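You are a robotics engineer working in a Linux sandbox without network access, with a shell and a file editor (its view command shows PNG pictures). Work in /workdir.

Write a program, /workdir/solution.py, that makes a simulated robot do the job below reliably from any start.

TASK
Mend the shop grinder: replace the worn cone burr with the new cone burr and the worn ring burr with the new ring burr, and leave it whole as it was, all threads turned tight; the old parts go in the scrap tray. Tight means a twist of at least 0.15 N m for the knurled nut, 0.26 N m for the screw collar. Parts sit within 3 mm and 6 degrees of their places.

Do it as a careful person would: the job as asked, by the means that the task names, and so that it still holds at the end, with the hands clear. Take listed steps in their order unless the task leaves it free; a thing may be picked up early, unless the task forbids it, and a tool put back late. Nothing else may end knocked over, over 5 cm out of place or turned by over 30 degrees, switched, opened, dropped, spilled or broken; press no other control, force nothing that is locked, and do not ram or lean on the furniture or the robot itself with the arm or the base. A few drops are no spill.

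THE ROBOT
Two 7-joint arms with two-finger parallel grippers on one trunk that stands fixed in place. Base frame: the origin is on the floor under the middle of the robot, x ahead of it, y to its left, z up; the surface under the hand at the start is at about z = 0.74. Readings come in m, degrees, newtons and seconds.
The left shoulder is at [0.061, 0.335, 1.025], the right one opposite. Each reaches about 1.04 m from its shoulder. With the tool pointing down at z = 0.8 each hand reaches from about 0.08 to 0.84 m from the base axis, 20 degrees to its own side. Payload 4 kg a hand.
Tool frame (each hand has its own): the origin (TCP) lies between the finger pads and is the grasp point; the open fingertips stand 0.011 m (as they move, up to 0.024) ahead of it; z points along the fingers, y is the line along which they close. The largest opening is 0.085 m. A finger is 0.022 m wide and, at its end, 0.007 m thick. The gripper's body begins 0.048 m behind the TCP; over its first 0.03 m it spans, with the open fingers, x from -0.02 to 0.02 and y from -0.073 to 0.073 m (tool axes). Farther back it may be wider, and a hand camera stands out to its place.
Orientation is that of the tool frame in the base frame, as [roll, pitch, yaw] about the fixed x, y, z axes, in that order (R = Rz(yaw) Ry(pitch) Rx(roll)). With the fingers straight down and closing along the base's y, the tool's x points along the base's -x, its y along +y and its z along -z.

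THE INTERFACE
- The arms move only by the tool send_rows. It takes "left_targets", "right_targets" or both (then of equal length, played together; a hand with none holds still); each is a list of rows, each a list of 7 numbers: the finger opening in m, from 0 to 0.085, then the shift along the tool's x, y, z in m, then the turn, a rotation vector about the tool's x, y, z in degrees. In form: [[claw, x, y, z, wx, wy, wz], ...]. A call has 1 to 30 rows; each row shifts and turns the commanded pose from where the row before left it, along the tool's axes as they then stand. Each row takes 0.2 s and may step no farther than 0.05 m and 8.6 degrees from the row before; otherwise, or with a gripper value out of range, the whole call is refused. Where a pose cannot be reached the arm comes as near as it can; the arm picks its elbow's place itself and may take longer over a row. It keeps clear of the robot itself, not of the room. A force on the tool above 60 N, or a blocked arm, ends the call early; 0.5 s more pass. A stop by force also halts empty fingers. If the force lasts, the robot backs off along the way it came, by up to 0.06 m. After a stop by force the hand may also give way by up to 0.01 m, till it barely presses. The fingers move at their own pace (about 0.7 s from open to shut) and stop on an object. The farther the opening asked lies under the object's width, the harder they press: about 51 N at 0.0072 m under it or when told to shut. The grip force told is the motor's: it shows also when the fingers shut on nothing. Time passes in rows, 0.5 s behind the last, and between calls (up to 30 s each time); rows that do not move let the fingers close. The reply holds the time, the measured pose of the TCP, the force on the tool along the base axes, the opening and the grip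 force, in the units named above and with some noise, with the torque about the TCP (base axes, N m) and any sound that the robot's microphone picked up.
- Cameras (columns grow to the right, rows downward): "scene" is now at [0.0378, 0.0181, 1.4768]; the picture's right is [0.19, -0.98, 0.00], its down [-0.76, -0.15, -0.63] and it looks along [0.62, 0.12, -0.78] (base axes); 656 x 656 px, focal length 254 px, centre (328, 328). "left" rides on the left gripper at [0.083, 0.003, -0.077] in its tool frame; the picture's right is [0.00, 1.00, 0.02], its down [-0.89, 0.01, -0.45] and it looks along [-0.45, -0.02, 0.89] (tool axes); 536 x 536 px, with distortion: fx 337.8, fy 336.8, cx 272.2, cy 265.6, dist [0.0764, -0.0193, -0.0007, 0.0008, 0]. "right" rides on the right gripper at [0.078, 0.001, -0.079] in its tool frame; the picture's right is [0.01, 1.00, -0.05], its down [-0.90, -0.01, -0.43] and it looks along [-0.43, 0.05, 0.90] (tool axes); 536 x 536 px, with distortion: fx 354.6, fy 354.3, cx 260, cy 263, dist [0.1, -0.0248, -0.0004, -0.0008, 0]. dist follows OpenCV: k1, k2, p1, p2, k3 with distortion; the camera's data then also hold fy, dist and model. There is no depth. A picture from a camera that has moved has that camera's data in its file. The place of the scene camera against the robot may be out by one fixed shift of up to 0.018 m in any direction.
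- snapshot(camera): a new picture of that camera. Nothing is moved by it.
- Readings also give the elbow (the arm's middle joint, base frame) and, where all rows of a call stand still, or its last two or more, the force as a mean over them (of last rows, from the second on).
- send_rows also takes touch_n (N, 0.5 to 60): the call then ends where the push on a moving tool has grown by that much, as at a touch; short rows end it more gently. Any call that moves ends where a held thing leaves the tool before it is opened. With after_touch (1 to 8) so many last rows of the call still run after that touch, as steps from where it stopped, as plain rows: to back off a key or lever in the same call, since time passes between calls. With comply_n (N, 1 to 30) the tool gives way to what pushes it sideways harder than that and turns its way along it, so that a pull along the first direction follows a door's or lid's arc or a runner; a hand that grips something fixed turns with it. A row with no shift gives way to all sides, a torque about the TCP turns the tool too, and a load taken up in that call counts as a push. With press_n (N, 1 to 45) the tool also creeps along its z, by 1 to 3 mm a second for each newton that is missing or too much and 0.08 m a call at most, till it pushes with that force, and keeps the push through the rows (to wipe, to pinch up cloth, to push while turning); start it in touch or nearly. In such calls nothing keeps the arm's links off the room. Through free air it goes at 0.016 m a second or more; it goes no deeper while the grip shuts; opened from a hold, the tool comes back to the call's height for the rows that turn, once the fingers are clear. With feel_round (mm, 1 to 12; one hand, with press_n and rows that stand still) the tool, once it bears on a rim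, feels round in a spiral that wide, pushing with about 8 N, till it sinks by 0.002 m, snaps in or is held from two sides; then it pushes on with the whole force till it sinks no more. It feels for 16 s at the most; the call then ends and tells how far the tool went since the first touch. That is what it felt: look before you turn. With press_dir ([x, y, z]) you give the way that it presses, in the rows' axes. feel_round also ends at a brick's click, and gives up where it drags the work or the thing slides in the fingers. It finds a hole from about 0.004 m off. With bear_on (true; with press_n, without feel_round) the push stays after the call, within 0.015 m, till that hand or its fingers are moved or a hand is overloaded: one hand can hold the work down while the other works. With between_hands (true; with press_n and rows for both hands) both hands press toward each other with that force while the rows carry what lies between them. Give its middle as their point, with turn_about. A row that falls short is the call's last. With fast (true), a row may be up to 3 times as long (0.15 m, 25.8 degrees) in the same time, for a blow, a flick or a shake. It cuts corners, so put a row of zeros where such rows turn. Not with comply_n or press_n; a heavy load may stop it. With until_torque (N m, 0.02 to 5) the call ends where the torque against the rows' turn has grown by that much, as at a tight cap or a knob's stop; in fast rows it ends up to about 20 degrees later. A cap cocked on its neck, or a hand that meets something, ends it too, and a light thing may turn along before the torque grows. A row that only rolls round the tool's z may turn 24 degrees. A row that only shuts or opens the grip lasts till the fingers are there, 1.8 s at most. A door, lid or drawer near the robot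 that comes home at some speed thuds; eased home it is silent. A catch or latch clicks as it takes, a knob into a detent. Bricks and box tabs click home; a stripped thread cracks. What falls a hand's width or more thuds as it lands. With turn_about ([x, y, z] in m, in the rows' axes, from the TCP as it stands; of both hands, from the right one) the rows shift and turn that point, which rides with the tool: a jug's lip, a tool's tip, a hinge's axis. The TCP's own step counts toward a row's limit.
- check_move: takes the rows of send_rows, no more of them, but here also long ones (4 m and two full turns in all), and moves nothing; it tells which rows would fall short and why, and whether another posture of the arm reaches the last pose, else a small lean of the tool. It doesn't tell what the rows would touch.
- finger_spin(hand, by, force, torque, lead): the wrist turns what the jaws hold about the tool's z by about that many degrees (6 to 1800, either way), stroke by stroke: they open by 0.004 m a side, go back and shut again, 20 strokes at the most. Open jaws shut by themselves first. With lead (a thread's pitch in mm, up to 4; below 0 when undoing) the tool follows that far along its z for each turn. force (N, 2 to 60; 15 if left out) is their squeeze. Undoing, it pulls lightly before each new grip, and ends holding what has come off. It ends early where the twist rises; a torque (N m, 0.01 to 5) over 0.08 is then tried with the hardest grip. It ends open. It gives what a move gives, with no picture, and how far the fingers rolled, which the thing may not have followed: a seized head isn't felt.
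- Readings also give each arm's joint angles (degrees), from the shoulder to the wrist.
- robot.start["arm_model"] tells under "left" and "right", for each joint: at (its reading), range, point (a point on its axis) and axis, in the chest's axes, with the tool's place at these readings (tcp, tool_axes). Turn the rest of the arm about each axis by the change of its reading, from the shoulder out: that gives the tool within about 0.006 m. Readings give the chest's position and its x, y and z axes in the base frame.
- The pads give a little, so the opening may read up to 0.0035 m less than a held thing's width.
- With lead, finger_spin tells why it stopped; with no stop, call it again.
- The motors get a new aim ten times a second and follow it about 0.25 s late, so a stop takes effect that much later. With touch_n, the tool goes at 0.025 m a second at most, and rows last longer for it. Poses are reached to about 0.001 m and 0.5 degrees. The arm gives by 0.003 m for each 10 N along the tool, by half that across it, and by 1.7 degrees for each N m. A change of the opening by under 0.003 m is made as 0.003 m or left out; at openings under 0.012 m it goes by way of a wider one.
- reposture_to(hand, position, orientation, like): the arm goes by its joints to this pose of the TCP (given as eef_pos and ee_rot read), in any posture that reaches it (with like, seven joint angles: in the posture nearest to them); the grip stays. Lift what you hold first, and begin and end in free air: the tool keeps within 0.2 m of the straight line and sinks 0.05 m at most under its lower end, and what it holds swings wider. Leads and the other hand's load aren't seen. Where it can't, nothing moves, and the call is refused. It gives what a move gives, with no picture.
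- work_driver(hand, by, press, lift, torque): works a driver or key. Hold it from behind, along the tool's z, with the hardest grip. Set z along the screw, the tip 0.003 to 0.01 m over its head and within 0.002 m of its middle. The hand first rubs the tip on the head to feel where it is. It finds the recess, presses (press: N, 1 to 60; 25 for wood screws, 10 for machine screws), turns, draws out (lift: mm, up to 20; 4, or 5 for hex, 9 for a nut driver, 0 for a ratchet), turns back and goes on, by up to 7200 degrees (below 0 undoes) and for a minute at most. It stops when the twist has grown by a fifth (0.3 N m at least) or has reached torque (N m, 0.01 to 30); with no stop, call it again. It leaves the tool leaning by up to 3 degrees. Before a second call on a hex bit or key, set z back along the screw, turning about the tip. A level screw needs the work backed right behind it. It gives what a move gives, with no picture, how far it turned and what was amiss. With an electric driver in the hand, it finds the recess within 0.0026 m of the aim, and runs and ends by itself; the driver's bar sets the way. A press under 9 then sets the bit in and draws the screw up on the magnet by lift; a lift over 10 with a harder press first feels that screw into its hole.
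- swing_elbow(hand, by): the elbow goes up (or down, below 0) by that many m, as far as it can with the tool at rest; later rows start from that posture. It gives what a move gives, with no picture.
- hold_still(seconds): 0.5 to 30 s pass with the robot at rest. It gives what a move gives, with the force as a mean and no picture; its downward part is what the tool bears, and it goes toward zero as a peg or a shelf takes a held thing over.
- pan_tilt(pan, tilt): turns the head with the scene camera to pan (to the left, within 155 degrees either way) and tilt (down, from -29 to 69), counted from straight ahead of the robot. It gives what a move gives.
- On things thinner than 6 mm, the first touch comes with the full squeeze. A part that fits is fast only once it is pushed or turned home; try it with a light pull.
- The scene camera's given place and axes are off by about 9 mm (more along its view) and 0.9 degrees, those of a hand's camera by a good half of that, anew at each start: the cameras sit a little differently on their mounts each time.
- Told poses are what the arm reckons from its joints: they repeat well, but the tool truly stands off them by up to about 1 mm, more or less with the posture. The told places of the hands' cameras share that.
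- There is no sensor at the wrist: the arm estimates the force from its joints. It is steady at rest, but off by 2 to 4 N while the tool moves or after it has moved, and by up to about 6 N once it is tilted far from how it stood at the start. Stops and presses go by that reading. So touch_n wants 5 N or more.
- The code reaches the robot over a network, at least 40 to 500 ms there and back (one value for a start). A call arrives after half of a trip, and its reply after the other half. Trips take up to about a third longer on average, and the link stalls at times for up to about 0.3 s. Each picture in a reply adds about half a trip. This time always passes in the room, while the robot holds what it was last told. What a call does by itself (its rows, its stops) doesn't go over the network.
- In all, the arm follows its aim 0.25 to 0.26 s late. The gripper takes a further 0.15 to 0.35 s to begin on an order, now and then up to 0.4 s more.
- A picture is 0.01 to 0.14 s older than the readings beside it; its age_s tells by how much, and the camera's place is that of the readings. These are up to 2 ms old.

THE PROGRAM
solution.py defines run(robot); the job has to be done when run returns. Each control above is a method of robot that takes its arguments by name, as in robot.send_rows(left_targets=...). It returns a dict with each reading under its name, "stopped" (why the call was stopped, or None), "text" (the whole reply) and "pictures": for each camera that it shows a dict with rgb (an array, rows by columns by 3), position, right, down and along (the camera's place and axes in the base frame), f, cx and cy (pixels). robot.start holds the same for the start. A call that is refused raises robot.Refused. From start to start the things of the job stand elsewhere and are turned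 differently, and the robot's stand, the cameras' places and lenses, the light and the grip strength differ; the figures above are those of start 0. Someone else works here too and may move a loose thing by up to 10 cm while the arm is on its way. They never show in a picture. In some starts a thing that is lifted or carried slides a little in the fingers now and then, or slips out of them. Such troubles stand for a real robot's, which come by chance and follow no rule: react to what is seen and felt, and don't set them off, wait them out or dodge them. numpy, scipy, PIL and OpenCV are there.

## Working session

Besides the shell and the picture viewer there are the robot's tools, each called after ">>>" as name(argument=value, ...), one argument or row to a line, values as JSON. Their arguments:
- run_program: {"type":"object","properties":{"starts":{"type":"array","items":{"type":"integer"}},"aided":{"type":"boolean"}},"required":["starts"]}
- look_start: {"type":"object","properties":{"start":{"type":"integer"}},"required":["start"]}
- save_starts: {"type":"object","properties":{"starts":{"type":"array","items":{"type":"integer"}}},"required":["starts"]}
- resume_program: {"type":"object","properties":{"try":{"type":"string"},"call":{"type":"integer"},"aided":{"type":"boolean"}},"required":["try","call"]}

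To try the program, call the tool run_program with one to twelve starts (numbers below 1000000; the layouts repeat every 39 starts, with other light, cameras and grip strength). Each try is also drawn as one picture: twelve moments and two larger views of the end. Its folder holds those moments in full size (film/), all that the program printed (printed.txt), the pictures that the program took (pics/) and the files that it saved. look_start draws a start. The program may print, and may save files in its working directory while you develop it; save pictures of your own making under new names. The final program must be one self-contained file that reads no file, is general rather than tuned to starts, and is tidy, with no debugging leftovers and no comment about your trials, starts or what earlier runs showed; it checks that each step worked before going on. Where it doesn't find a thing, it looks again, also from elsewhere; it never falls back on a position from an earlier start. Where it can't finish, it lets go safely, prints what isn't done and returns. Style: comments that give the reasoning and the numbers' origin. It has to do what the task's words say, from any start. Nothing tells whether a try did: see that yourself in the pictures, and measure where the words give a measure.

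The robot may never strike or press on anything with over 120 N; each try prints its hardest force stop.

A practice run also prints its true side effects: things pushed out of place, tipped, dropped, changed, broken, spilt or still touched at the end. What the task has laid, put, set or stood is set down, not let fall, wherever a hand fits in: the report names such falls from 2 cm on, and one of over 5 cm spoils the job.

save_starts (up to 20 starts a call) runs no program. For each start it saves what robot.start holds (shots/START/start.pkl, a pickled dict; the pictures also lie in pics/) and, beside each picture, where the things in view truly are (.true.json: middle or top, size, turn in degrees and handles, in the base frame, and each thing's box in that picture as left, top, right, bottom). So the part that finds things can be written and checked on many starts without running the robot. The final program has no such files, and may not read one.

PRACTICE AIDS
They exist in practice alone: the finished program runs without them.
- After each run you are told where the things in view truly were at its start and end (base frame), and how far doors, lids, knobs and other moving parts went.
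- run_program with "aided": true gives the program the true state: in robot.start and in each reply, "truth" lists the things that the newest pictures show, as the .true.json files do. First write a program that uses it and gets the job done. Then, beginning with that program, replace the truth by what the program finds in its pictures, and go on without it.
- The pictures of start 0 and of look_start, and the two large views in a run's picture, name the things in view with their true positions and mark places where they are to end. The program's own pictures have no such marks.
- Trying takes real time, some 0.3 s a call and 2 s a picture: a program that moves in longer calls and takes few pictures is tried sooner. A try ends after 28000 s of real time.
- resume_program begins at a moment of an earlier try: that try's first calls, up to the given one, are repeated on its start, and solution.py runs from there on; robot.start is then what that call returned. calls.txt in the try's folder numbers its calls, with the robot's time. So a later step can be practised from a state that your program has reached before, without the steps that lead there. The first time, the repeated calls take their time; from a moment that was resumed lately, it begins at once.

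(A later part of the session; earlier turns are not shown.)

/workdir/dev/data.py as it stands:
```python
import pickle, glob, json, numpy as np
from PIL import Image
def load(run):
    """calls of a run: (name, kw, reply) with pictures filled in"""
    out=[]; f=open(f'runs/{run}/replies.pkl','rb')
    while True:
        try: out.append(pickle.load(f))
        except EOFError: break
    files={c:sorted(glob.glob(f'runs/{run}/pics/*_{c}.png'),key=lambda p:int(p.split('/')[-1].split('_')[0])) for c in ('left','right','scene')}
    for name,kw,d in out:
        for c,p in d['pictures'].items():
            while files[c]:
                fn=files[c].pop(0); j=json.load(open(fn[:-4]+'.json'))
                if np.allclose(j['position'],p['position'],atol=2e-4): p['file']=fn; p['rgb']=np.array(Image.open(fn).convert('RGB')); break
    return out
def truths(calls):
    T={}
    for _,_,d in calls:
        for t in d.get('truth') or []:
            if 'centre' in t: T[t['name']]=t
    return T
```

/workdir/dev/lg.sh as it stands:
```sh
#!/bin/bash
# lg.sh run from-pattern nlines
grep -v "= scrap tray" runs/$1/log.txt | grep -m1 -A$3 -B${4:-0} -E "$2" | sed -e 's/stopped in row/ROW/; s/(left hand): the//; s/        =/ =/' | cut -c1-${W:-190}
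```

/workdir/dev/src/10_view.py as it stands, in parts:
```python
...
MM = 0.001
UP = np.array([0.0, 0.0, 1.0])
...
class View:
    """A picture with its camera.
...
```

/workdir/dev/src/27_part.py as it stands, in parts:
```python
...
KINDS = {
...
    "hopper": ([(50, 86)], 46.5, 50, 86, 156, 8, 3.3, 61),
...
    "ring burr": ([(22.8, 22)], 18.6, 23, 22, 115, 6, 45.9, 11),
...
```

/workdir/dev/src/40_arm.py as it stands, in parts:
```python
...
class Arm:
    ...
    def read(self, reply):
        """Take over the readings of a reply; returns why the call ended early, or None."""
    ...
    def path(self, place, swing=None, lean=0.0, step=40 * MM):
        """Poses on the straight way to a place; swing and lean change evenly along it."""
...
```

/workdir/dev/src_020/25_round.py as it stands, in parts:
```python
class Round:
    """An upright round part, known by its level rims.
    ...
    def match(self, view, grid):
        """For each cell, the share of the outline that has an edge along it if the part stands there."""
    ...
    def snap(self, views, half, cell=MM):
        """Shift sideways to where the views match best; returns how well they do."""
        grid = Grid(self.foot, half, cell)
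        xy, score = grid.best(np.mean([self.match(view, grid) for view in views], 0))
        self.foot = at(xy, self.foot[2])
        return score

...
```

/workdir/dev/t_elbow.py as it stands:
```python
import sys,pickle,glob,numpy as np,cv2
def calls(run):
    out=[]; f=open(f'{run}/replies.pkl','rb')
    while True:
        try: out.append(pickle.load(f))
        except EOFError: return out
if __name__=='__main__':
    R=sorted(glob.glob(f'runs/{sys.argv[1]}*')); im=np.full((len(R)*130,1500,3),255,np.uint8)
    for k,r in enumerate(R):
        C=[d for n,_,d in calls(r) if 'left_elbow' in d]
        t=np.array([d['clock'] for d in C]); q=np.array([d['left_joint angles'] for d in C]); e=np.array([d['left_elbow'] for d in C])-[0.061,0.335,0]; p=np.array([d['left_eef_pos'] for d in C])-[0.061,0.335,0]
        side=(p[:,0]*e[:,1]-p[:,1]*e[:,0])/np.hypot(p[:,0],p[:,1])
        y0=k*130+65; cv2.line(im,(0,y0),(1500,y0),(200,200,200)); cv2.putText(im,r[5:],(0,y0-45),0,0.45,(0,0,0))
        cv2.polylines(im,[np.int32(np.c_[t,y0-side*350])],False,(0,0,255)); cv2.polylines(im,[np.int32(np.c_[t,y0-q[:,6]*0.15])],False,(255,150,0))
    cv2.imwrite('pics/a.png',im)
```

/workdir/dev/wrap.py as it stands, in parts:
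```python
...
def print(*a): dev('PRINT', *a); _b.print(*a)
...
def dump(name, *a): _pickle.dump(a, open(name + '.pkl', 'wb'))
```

View /workdir/runs/022_start12/film.png

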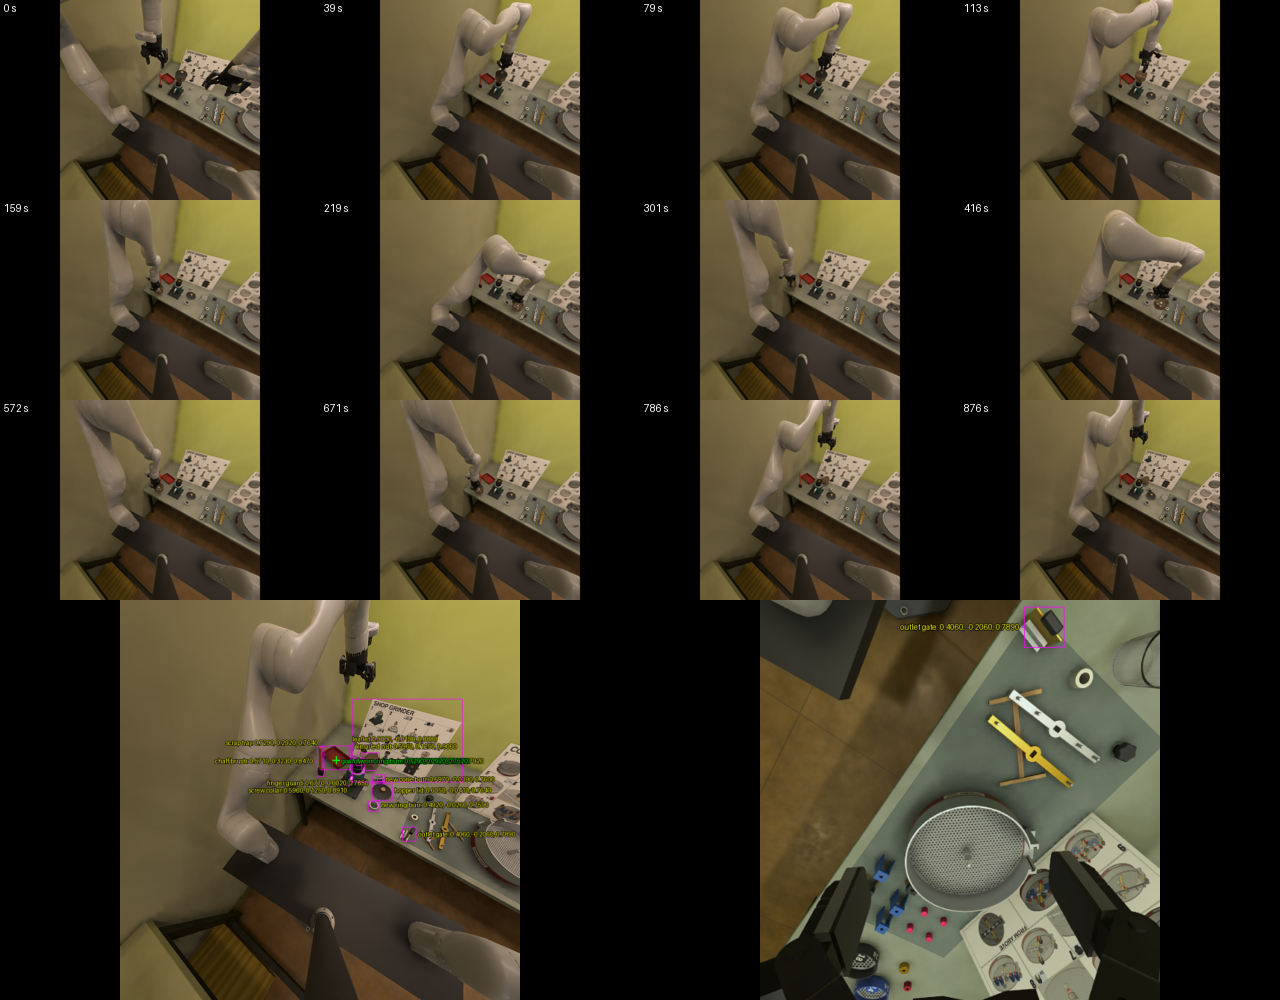

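```bash
cd /workdir && cat > dev/t_slide.py <<'E'
# how held things move in the hand (truth)
import sys; sys.path.insert(0,'dev')
from t_elbow import *
from scipy.spatial.transform import Rotation as R
for r in sorted(sum([glob.glob(f'runs/{a}*') for a in sys.argv[1:]],[])):
    C=calls(r); ref=None; out=[]
    for i,(n,k,d) in enumerate(C):
        if 'left_eef_pos' not in d or n=='snapshot': continue
        if d['left_grip_force']<8 or d['left_gripper_width']<0.001: ref=None; continue
        p=np.array(d['left_eef_pos']); A=R.from_euler('xyz',d['left_ee_rot'],degrees=True).as_matrix(); w=d['left_gripper_width']
        T=[t for t in d.get('truth') or [] if 'centre' in t and (t['name']=='bean hopper')==(w<0.008) and 'guard' not in t['name'] and np.linalg.norm(np.array(t['centre'])-p)<(0.08 if w<0.008 else 0.035)]
        if ref: T=[t for t in T if t['name']==ref[0]]
        if not T: continue
        t=min(T,key=lambda t:abs(t['size'][0]-w) if 'lid' not in t['name'] else 0); rel=(np.array(t['centre'])-p)@A*1000; tilt=t.get('tilt',0)-np.degrees(np.arccos(-A[2,2]))
        if ref and (np.linalg.norm((rel-ref[1])[[0,2]])>1.9 or abs(abs(tilt)-abs(ref[2]))>2.5): out.append(f"{t['name']}@{i} t{d['clock']:.0f} {np.round(rel-ref[1],1)} tilt {tilt:.0f}")
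        ref=(t['name'],rel,tilt)
    if out: print(r[5:],'; '.join(out)[:900])
E
python dev/t_slide.py 019 02; W=170 dev/lg.sh 022_start12 "^grip hopper" 18 | grep -v "guard\|lid"; W=150 dev/lg.sh 022_start28 "^seat collar" 60 | grep -E "= screw|^seat|^lined" | head -24
```

```text
019_start29 bean hopper@81 t142 [ 2.   0.8 -0.2] tilt -0; knurled nut@232 t471 [ 1.9 -1.6  0.7] tilt -0; knurled nut@433 t855 [ 1.8  0.9 -1. ] tilt -0
020_start28 hopper lid@58 t92 [ 1.1  0.1 -0.4] tilt 5; hopper lid@65 t102 [ 0.4 -0.3 -0.6] tilt 2
020_start29 knurled nut@249 t500 [ 2.1 -1.4  0.4] tilt -0; knurled nut@476 t922 [-1.8  0.8 -0.9] tilt -0; screw collar@612 t1262 [-1.8  1.1 -0.8] tilt -0
020_start31 screw collar@122 t180 [-0.9  0.7 -3. ] tilt -0; screw collar@138 t222 [-0.9  0.7 -3.2] tilt -0; screw collar@146 t242 [-0.9  0.6 -3.2] tilt -0; screw collar@154 t264 [-1.   0.7 -2.1] tilt -0; screw collar@162 t285 [-0.6  0.5 -3.1] tilt -0; screw collar@170 t305 [-1.   1.  -3.3] tilt -0; screw collar@178 t326 [-0.9  0.9 -2.4] tilt -0; screw collar@680 t1210 [ 1.1 -0.3 -3. ] tilt 0
020_start38 spacer ring@525 t1000 [ 2.4 -1.2 -0.7] tilt -0; spacer ring@526 t1004 [-2.2 -0.8 -0.2] tilt -0; spacer ring@531 t1017 [ 2.1  0.5 -0.3] tilt -0
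021_start28 hopper lid@171 t225 [-0.  -0.9  0.1] tilt -0; worn ring burr@651 t968 [ 0.   0.4 -1.9] tilt -2
021_start31 screw collar@196 t287 [-1.   0.7 -2.8] tilt -0; screw collar@204 t308 [-0.9  0.9 -3.3] tilt -0; screw collar@212 t329 [-0.9  0.7 -2.5] tilt -1; screw collar@220 t349 [-0.8  0.6 -3.4] tilt -1; screw collar@228 t369 [-0.6  0.8 -3.5] tilt -0; screw collar@236 t392 [-0.5  0.9 -2.7] tilt -1; knurled nut@884 t1306 [-1.2 -0.4 -2.1] tilt 0; screw collar@1056 t1640 [ 1.2 -0.3 -5. ] tilt -0; screw collar@1062 t1662 [ 1.1  0.1 -4.7] tilt -0; screw collar@1068 t1682 [ 1.4 -0.3 -4.2] tilt -0; screw collar@1074 t1704 [ 1.2 -0.3 -5.1] tilt -0; screw collar@1080 t1725 [ 1.4 -0.1 -4.5] tilt -0; screw collar@1086 t1745 [ 1.4 -0.3 -2.4] tilt -0; screw collar@1092 t1767 [ 1.6 -0.2 -5.3] tilt -0; screw collar@1098 t1791 [ 1.6 -0.1 -4.8] tilt -0
022_start10 screw collar@722 t1462 [ 1.8 -0.4 -0.7] tilt -0
022_start12 bean hopper@95 t134 [0.  0.3 8.6] tilt -0; bean hopper@210 t283 [ 1.2 -1.2  4.4] tilt -0; bean hopper@252 t341 [ 0.1 -0.6  6.4] tilt 1
022_start13 screw collar@134 t221 [ 2.1 -0.7  0.3] tilt -0; screw collar@142 t243 [ 2.6 -1.4 -0.8] tilt -0; screw collar@150 t264 [ 2.7 -1.1 -0.7] tilt 0; screw collar@158 t286 [ 2.6 -1.2  0.4] tilt -0; screw collar@166 t307 [ 2.6 -1.2 -0.7] tilt -0; screw collar@174 t329 [ 2.5 -1.2  0.2] tilt -0; screw collar@182 t350 [ 2.2 -1.   0. ] tilt -0; worn cone burr@382 t745 [-2.1  1.   0.4] tilt -0; new cone burr@414 t794 [-2.2  0.3 -0.4] tilt 1; knurled nut@495 t920 [2.5 1.1 0.3] tilt 0; knurled nut@501 t934 [-2.7  0.   0.7] tilt -0; knurled nut@507 t954 [-2.5  0.2  0.6] tilt -0; knurled nut@513 t973 [-2.7  0.1  0.1] tilt -0; knurled nut@519 t992 [-2.6 -0.  -0.4] tilt -0; knurled nut@525 t1014 [-2.6 -0.2  0.6] tilt -0; knurled nut@531 t1037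 [-2.8 -0.2  0.7] tilt -0; knurled nut@543 t1079 [-2.8  0.1  0.7] tilt -0; screw collar@638 t1233 [-2.8  0.  -0.3] tilt -0; screw collar@644 t1254 [-2.4 -0.  -0.3] til
022_start28 hopper lid@65 t101 [0.1 0.5 0.5] tilt -2; hopper lid@66 t104 [ 0.2 -0.1 -0.6] tilt 6; bean hopper@94 t146 [ 0.6 -0.8  4.2] tilt 1; new ring burr@603 t1142 [-0.2  0.6  3. ] tilt 2
022_start31 screw collar@695 t1220 [ 1.  -0.2 -4.2] tilt -0; screw collar@701 t1240 [ 1.3 -0.3 -2.3] tilt -0; screw collar@707 t1265 [ 1.2 -0.3 -3.8] tilt -0; screw collar@713 t1288 [ 1.  -0.5 -4.9] tilt -0; screw collar@737 t1365 [ 1.  -0.5 -1.7] tilt -1; bean hopper@789 t1446 [0.1 0.6 2.1] tilt 1
grip hopper -0.6
  93 send n=5 c=0.0  t=129.4 p=[0.6103 0.1724 1.0007] r=[-179.6 -0.1 -16.3] w=0.0028 g=66.4 F=[1.0 -0.4 -1.5] T=[0.2 -0.01 0.07] q3=12.1  
 = bean hopper [0.597, 0.126, 0.957] yaw -96.0 tilt 0 [0.912, 1.002]
  94 send n=5 c=0.0  t=131.0 p=[0.6095 0.1724 1.0237] r=[-179.6 -0.1 -16.3] w=0.0028 g=66.5 F=[0.5 0.6 -1.5] T=[0.07 0.04 -0.25] q3=12.0  
 = bean hopper [0.596, 0.126, 0.98] yaw -96.0 tilt 0 [0.935, 1.025]
travel [0.5286 0.2547 0.9347] 75.0 0.0 level 0.276
  95 send n=12 c=0.0  t=134.0 p=[0.5282 0.2554 1.0241] r=[-179.8 0.2 -114.8] w=0.0024 g=65.8 F=[-0.3 -0.3 -1.2] T=[0.1 -0.21 0.14] q3=-9.0  
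 = bean hopper [0.484, 0.276, 0.972] yaw 166.0 tilt 0 [0.927, 1.016]
  96 send n=3 c=0.0  t=135.1 p=[0.5287 0.2549 0.9343] r=[-179.8 0.2 -114.7] w=0.0024 g=66.0 F=[0.8 0.3 -1.3] T=[0.06 -0.08 0.35] q3=-7.0  
 = bean hopper [0.484, 0.276, 0.882] yaw 167.0 tilt 0 [0.837, 0.927]
  97 send n=5 c=0.0  t=136.7 p=[0.5289 0.2556 0.8853] r=[-179.8 0.2 -114.7] w=0.0024 g=66.0 F=[0.5 0.7 -1.8] T=[0.06 -0.15 0.11] q3=-7.0  
 = bean hopper [0.484, 0.276, 0.833] yaw 167.0 tilt 0 [0.788, 0.878]
  98 send n=7 c=0.0 {'touch_n': 6} t=138.7 p=[0.5291 0.2551 0.8509] r=[-179.9 0.2 -114.7] w=0.0024 g=66.0 F=[-0.4 -0.1 -1.9] T=[0.19 -0.21 0.13] q3=-6.8  
 = bean hopper [0.485, 0.276, 0.799] yaw 167.0 tilt 0 [0.754, 0.843]
seat collar [0. 0.] [-0.0654  0.1268  2.0595]
 = screw collar [0.628, 0.012, 0.908] yaw 75.0 tilt 0 [0.883, 0.932]
 = screw collar [0.628, 0.01, 0.905] yaw 75.0 tilt 0 [0.88, 0.929]
 = screw collar [0.628, 0.01, 0.903] yaw 75.0 tilt 0 [0.878, 0.927]
lined 4.5 [ 0.0341 -0.0586  4.5336]
 = screw collar [0.628, 0.009, 0.896] yaw 75.0 tilt 0 [0.872, 0.921]
seat collar [1.1 0. ] [0.0494 0.0039 2.3598]
 = screw collar [0.628, 0.008, 0.907] yaw 75.0 tilt 0 [0.883, 0.931]
 = screw collar [0.629, 0.009, 0.906] yaw 75.0 tilt 0 [0.881, 0.93]
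 = screw collar [0.628, 0.008, 0.903] yaw 75.0 tilt 0 [0.879, 0.928]
 = screw collar [0.628, 0.008, 0.903] yaw 75.0 tilt 0 [0.879, 0.927]
lined 4 [-0.2353 -0.1335  5.0336]
 = screw collar [0.628, 0.009, 0.897] yaw 74.0 tilt 0 [0.872, 0.921]
 = screw collar [0.628, 0.009, 0.896] yaw 74.0 tilt 0 [0.872, 0.921]
seat collar [-1.1  0. ] [-0.4975 -0.0228  2.7619]
 = screw collar [0.629, 0.01, 0.908] yaw 74.0 tilt 1 [0.883, 0.932]
 = screw collar [0.629, 0.01, 0.906] yaw 74.0 tilt 1 [0.881, 0.93]
 = screw collar [0.628, 0.01, 0.903] yaw 74.0 tilt 1 [0.878, 0.928]
lined 4 [-0.1936 -0.22    5.7342]
 = screw collar [0.628, 0.009, 0.896] yaw 74.0 tilt 0 [0.872, 0.921]
 = screw collar [0.628, 0.009, 0.896] yaw 73.0 tilt 0 [0.872, 0.921]
seat collar [0.55 0.95] [-0.1497 -0.199   3.1627]
 = screw collar [0.628, 0.01, 0.909] yaw 74.0 tilt 0 [0.885, 0.934]
 = screw collar [0.627, 0.008, 0.907] yaw 74.0 tilt 0 [0.882, 0.931]/workdir/dev/t_slide.py:14: RuntimeWarning: invalid value encountered in arccos
  t=min(T,key=lambda t:abs(t['size'][0]-w) if 'lid' not in t['name'] else 0); rel=(np.array(t['centre'])-p)@A*1000; tilt=t.get('tilt',0)-np.degrees(np.arccos(-A[2,2]))
```

```bash
cd /workdir && cat > dev/t_hand.py <<'E'
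import sys,re; sys.path.insert(0,'dev')
from data import *
import glob,collections
for f in sorted(glob.glob('dev/src/*.py')): exec(open(f).read())
def dev(*a): pass
out=collections.defaultdict(list)
def cases():
    import os
    if os.path.exists('/tmp/hand.pkl'): return pickle.load(open('/tmp/hand.pkl','rb'))
    L=[]
    for run in ['019_start0','020_start14','020_start25','020_start28','020_start29','020_start31','020_start34','020_start38']:
        C=load(run); _,_,_,mount,sc=pickle.load(open(f'runs/{run}/bench.pkl','rb'))
        for l in open(f'runs/{run}/log.txt'):
            m=re.match(r' +(\d+) snapshot',l)
            if m: i=int(m.group(1))
            m=re.match(r'INHAND (?:new |worn )?([a-z ]+) [\d.]+ .*hold \[(.*)\]',l)
            if m: L.append((run,m.group(1),np.array(m.group(2).split(),float)*MM,C[i][2]['pictures']['left'],C[i-1][2]['left_eef_pos'],C[i-1][2]['left_ee_rot'],mount,sc/1.004))
    pickle.dump(L,open('/tmp/hand.pkl','wb')); return L
for run,kind,hold,pic,p,r,mount,sc in cases():
    v=View(pic,mount); A=Rotation.from_euler('xyz',r,degrees=True).as_matrix(); foot=p+A@hold
    dz=np.arange(-13,13.1,0.5); S=np.array([Round(*KINDS[kind][:2],foot-UP*d*MM,sc).snap([v],0.5*MM,0.5*MM) for d in dz])
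    k=S.argmax(); out[kind].append((dz[k],S[k],S[np.abs(dz-dz[k])>2.5].max()))
for k,v in out.items():
    v=np.array(v); print(k,' '.join(f'{x:g}' for x in v[:,0]),'| score',np.percentile(v[:,1],[0,50]).round(2),'margin',np.percentile(v[:,1]-v[:,2],[0,10,50]).round(2))
E
time python dev/t_hand.py
```

```text
lid -0.5 -0.5 -0.5 0 0 0 -0.5 -0.5 0 -0.5 -0.5 0 -0.5 -0.5 0 0 0 0 -0.5 -1 -1 | score [0.56 0.64] margin [0.26 0.29 0.38]
hopper 1 -0.5 0 3.5 3 -1.5 0 0 -1 7.5 -1 -0.5 -1 -2 -0.5 3 -2.5 -2 1 -1 -1.5 0.5 | score [0.14 0.16] margin [0.01 0.01 0.04]
collar 0.5 0 0.5 -1 -1 -0.5 -1 -0.5 -1.5 -0.5 -0.5 -0.5 -0.5 -1 -1.5 -1 -1 -1 -1 -1 -1 -0.5 | score [0.49 0.64] margin [0.19 0.21 0.29]
ring burr -1 -0.5 -1 -1 0 -0.5 -1 -0.5 0.5 -0.5 -1 -1.5 -1 -1 -1.5 -0.5 -0.5 -1 0 0 -1.5 -1.5 -1 | score [0.43 0.58] margin [0.22 0.27 0.35]
nut 1 1 1.5 0 -0.5 0 0 1 0.5 1 0 1 0.5 0 -2.5 -3 0.5 1 0 0 0 0 | score [0.63 0.68] margin [0.29 0.35 0.45]
spacer 0.5 0 0 -0.5 1 1 0 0.5 1 2 1 1.5 1.5 0.5 0.5 -0.5 1 -0.5 0.5 0 -0.5 0.5 | score [0.42 0.51] margin [0.08 0.15 0.24]
cone burr -1 -0.5 0 0 -1 0.5 0 -0.5 -0.5 -0.5 0 -1 0.5 0 -1 -0.5 -0.5 -0.5 -0.5 -0.5 0 -1 -0.5 -1.5 | score [0.4  0.59] margin [0.17 0.19 0.35]
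real	0m57.558s
user	0m55.817s
sys	0m0.915s
```

```bash
cd /workdir && wc -l dev/src/* && cat dev/src/27_part.py dev/src/40_arm.py
```

```text
  134 dev/src/10_view.py
   60 dev/src/20_find.py
  116 dev/src/25_round.py
   46 dev/src/27_part.py
  132 dev/src/30_bench.py
  206 dev/src/40_arm.py
  659 dev/src/50_job.py
 1353 total


# The parts in the order in which they come off, in mm for a grinder of nominal size, as measured with
# the robot's cameras and jaws. After the rims and the bore come: the greatest radius; the height; the
# foot's height over the table when seated; how far above its seat the part begins to engage; the width
# in the jaws; and how high over the foot the fingertips go, which keeps them off the part below.
KINDS = {
    "lid": ([(51.6, 6.5), (51.6, 9.7)], None, 52, 31, 236, 7, 24, 16),
    "hopper": ([(50, 86)], 46.5, 50, 86, 156, 8, 3.3, 61),
    "collar": ([(30, 0), (30, 18), (25.6, 48)], 21, 30, 48, 116, 7.5, 51.3, 29),
    "ring burr": ([(22.8, 22)], 18.6, 23, 22, 115, 6, 45.9, 11),
    "nut": ([(10.4, 0), (10.4, 16.5)], 3, 11, 16.5, 147, 9, 20.4, 4),
    "spacer": ([(9.5, 0), (9.5, 8)], 3.2, 10, 8, 139, 17, 18.9, 1.8),
    "cone burr": ([(11.2, 23.5)], None, 15, 24, 115, 41, 21.9, 12.6),
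}
# Pitch (mm), and the twist that the task calls tight (N m).
THREADS = {"nut": (1.0, 0.15), "collar": (0.75, 0.26)}
LONGEST_THREAD = 8 * MM   # the stud stands 10 mm over the spacer, and its end is chamfered


def tips_ahead(opening):
    """The fingers swing on links, so their tips come forward from 11 to 24 mm as they shut."""
    return np.sqrt(0.0571 ** 2 - (opening / 2 - 0.0054) ** 2) - 0.0324


class Part(Round):
    """A part of the grinder; `yaw` is how far it is turned from the way it sits in the grinder."""

    def __init__(self, kind, axis, scale, state=""):
        super().__init__(*KINDS[kind][:2])
        self.kind, self.name = kind, f"{state} {kind}".strip()
        self.yaw = 0.0
        self.home = None     # height of its foot in the grinder, as measured before it was taken off
        self.thread = 0.0    # how far it had to be unscrewed
        self.resize(scale)
        self.foot = axis + UP * self.seat

    def resize(self, scale):
        self.scale = scale
        self.radius, self.height, self.seat, self.entry, self.width, tips = np.array(KINDS[self.kind][2:]) * MM * scale
        # The point of the part's axis that is level with the pads, and where that lies in the tool's
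        # frame. The hopper is wider than the jaws open, so it is taken by its wall.
        self.waist = tips + 5 * MM
        beside = 47.8 * MM * scale if self.kind == "hopper" else 0.0
        self.in_jaws = np.array([0, beside, tips_ahead(self.width) - 5 * MM])
        self.opening = self.width + 11 * MM


# From the arm model: the wrist's middle lies 0.31 m behind the TCP and gets 0.735 m from the shoulder.
SHOULDER = np.array([0.061, 0.335, 1.025])
WRIST, REACH = 0.31, 0.72
OPEN = 85 * MM
# The last joint is at its stop when the hand camera points at the shoulder. `swing` is the hand's
# heading counted from there, to the left; it is kept this far inside one turn.
SWING_MIN, SWING_MAX = 30.0, 330.0
# Rows that turn faster than this make the arm throw its elbow out sideways.
TURN_STEP = 8.4


class Trouble(Exception):
    """A step has not worked out."""


class Arm:
    """One arm. Its rows count from the commanded pose, so that is kept beside the measured one."""

    def __init__(self, robot, side):
        self.robot, self.side = robot, side
        self.mirror = 1 if side == "left" else -1
        self.shoulder = SHOULDER * [1, self.mirror, 1]
        self.mount = np.zeros(6)
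        self.claw = OPEN
        # The part in the jaws, its foot in the tool's frame, and its yaw less the hand's heading.
        self.held = self.hold = self.twist = None
        self.read(robot.start)
        self.adopt()
        camera = View(robot.start["pictures"][side])
        self.eye = (camera.place - self.place) @ self.axes
        self.gaze = camera.axes[:, 2] @ self.axes

    def read(self, reply):
        """Take over the readings of a reply; returns why the call ended early, or None."""
        self.place = np.array(reply[self.side + "_eef_pos"], float)
        self.axes = Rotation.from_euler("xyz", reply[self.side + "_ee_rot"], degrees=True).as_matrix()
        self.width = reply[self.side + "_gripper_width"]
        self.elbow = np.array(reply[self.side + "_elbow"], float)
        self.rough_swing = 180 - self.mirror * reply[self.side + "_joint angles"][6]
        return reply.get("stopped") or ("out of reach" if "out of reach" in reply["text"] else None)

    def adopt(self):
        self.aim, self.aim_axes = self.place, self.axes

    def azimuth(self, place):
        return np.degrees(np.arctan2(place[1] - self.shoulder[1], place[0] - self.shoulder[0]))

    def least_lean(self, place):
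        """How far the fingers must point outward for the wrist to stay within reach."""
        out = place - self.shoulder
        far = np.linalg.norm(out)
        sine = np.clip((far ** 2 + WRIST ** 2 - REACH ** 2) / (2 * WRIST * far), -1, 1)
        return max(0.0, np.degrees(np.arcsin(out[2] / far) + np.arcsin(sine)))

    def posture(self, place, swing, lean=0.0):
        lean = max(lean, self.least_lean(place))
        return turn(UP * self.azimuth(place)) @ turn([0, -lean, 0]) @ turn(UP * swing) @ np.diag([-1.0, 1, -1])

    def attitude(self):
        """Swing and lean of the commanded pose."""
        own = turn(-UP * self.azimuth(self.aim)) @ self.aim_axes @ np.diag([-1.0, 1, -1])
        swing, _, lean = Rotation.from_matrix(own).as_euler("zxy", degrees=True)
        return self.rough_swing + wrap(swing - self.rough_swing), -lean

    def send(self, poses, **options):
        """Go through poses; returns why the robot stopped early, or None."""
        for first in range(0, len(poses), 30):
            begin, rows = self.aim, []
            for place, axes in poses[first:first + 30]:
                # The robot rounds each row; rounding here too keeps the error from adding up.
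                shift = np.round((place - self.aim) @ self.aim_axes, 4)
                spin = np.round(Rotation.from_matrix(self.aim_axes.T @ axes).as_rotvec(degrees=True), 2)
                self.aim, self.aim_axes = self.aim + self.aim_axes @ shift, self.aim_axes @ turn(spin)
                rows.append([float(value) for value in (self.claw, *shift, *spin)])
            reply = self.robot.send_rows(**{self.side + "_targets": rows}, **options)
            stopped = self.read(reply)
            if stopped and "row's line" in stopped:
                line = (self.aim - begin) / np.linalg.norm(self.aim - begin)
                self.aim = begin + line * (line @ (self.place - begin))
            elif stopped:
                self.adopt()
            if self.held and self.width < self.held.width - min(4 * MM, self.held.width / 2):
                raise Trouble(f"the {self.part_with().name} slipped out of the fingers")
            if stopped:
                return stopped
        return None

    def reposture(self, place, swing, like):
        """Go to a pose by the joints, in the posture nearest to the angles given."""
        orientation = Rotation.from_matrix(self.posture(place, swing)).as_euler("xyz", degrees=True)
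        self.read(self.robot.reposture_to(hand=self.side, position=place.tolist(),
                                          orientation=orientation.tolist(), like=like))
        self.adopt()

    def elbow_at(self, place, swing):
        """Where the elbow stands, seen from above: half way out, and swung aside as the wrist rolls."""
        out = at(place - self.shoulder, 0)
        aside = 0.045 / np.linalg.norm(out) * (180 - swing) / 135
        return self.shoulder + out / 2 + aside * bearing(self.azimuth(place) + 90)

    def elbow_drift(self):
        """How far the elbow has wandered to the left of that."""
        return (self.elbow - self.elbow_at(self.place, self.rough_swing)) @ bearing(self.azimuth(self.place) + 90)

    def path(self, place, swing=None, lean=0.0, step=40 * MM):
        """Poses on the straight way to a place; swing and lean change evenly along it."""
        swing_now, lean_now = self.attitude()
        swing = swing_now if swing is None else swing
        turned = abs(swing - swing_now + self.azimuth(place) - self.azimuth(self.aim))
        turned += abs(max(lean, self.least_lean(place)) - lean_now)
        count = int(max(np.linalg.norm(place - self.aim) / step, turned / TURN_STEP))
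        while True:
            count += 1
            marks = np.linspace([*self.aim, swing_now, lean_now], [*place, swing, lean], count + 1)
            axes = Rotation.from_matrix([self.posture(m[:3], *m[3:]) for m in marks])
            # Whatever the pose now is off this family of postures fades out on the way.
            rest = (Rotation.from_matrix(self.aim_axes) * axes[0].inv()).as_rotvec()
            axes = Rotation.from_rotvec(np.linspace(rest, 0 * rest, count + 1)) * axes
            if np.degrees((axes[1:] * axes[:-1].inv()).magnitude().max()) <= TURN_STEP:
                return list(zip(marks[1:, :3], axes[1:].as_matrix()))

    def move(self, place, swing=None, lean=0.0, step=40 * MM, **options):
        return self.send(self.path(place, swing, lean, step), **options)

    def shift(self, place, step=20 * MM, **options):
        """Go straight to a place without turning."""
        count = int(np.linalg.norm(place - self.aim) / step) + 1
        return self.send([(mark, self.aim_axes) for mark in np.linspace(self.aim, place, count + 1)[1:]], **options)

    def feel(self, place, step=1.5 * MM):
        """Go straight toward a place; True if something is in the way, which is then pressed lightly.

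        The force reading wanders by up to 4 N, so a touch counts only if the tool also stays
        behind when it is sent 2.5 mm (about 8 N) further.
        """
        way = (place - self.aim) / np.linalg.norm(place - self.aim)
        while way @ (place - self.aim) > 0.2 * MM and self.shift(place, step, touch_n=6):
            before = self.place
            self.shift(self.aim + way * 2.5 * MM)
            if way @ (self.place - before) < 1.4 * MM:
                return True
        return way @ (self.aim - self.place) > 2.5 * MM

    def jaws(self, opening):
        self.claw = float(np.clip(opening, 0, OPEN))
        self.shift(self.aim)

    def grip(self, part):
        """Shut the jaws on a part, 8 mm under its width for their full force; True if they find that width."""
        self.jaws(part.width - 8 * MM)
        dev('grip', part.name, round((self.width - part.width) / MM, 1))  #dev
        # The pads give a little; those of a leaning hand also reach down to where the cone is wider.
        if not -2.2 * MM < self.width - part.width < (1.5 + 0.12 * max(self.attitude()[1] - 5, 0)) * MM:
            self.jaws(part.opening)
            return False
        self.held, self.twist = part, part.yaw - heading(self.axes)
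        # Along the closing line the jaws have centred it; across that it stays as it stood.
        waist = (part.foot + UP * part.waist - self.place) @ self.axes
        waist[1] = part.in_jaws[1]
        self.hold = waist - part.waist * UP @ self.axes
        return True

    def held_foot(self):
        return self.place + self.axes @ self.hold

    def part_with(self):
        """Note where the held part is as it leaves the hand, and return it."""
        part, self.held = self.held, None
        part.foot, part.yaw = self.held_foot(), heading(self.axes) + self.twist
        return part

    def release(self):
        self.jaws(self.part_with().opening)

    def place_for(self, point, offset, swing, lean=0.0):
        """Place of the TCP that brings a point of the tool's frame to a point of the room."""
        place = point + UP * offset[2]
        for _ in range(14):
            place = (place + point - self.posture(place, swing, lean) @ offset) / 2
        return place

    def viewpoint(self, target, distance, swing, lean=0.0):
        """Place of the TCP from which the camera looks straight at a target."""
        return self.place_for(target, self.eye + distance * self.gaze, swing, lean)

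    def look(self):
        # A picture is up to 0.14 s old, so the arm first rests for a row.
        self.shift(self.aim)
        reply = self.robot.snapshot(camera=self.side)
        return View(reply["pictures"][self.side], self.mount)


def heading(axes):
    """Bearing that the hand faces, away from its camera."""
    return np.degrees(np.arctan2(-axes[0, 1], axes[1, 1]))


def hand_balls(opening):
    """Balls (x, y, z, radius in the tool's frame) that cover fingers, links, body, camera and wrist."""
    half = opening / 2 / MM
    side = np.array([(x, half + 4, z, 6) for x in (-6, 6) for z in (16, 4)]
                    + [(0, half + 10, -12, 12), (0, 0.6 * half + 30, -30, 18), (0, 53, -60, 20), (55, 30, -160, 18)])
    middle = [(0, 0, -90, 40), (0, 0, -140, 40), (85, 0, -95, 28)] + [(0, 0, z, 48) for z in (-190, -250, -310)]
    return np.vstack([side, side * [1, -1, 1, 1], middle]) * MM
```

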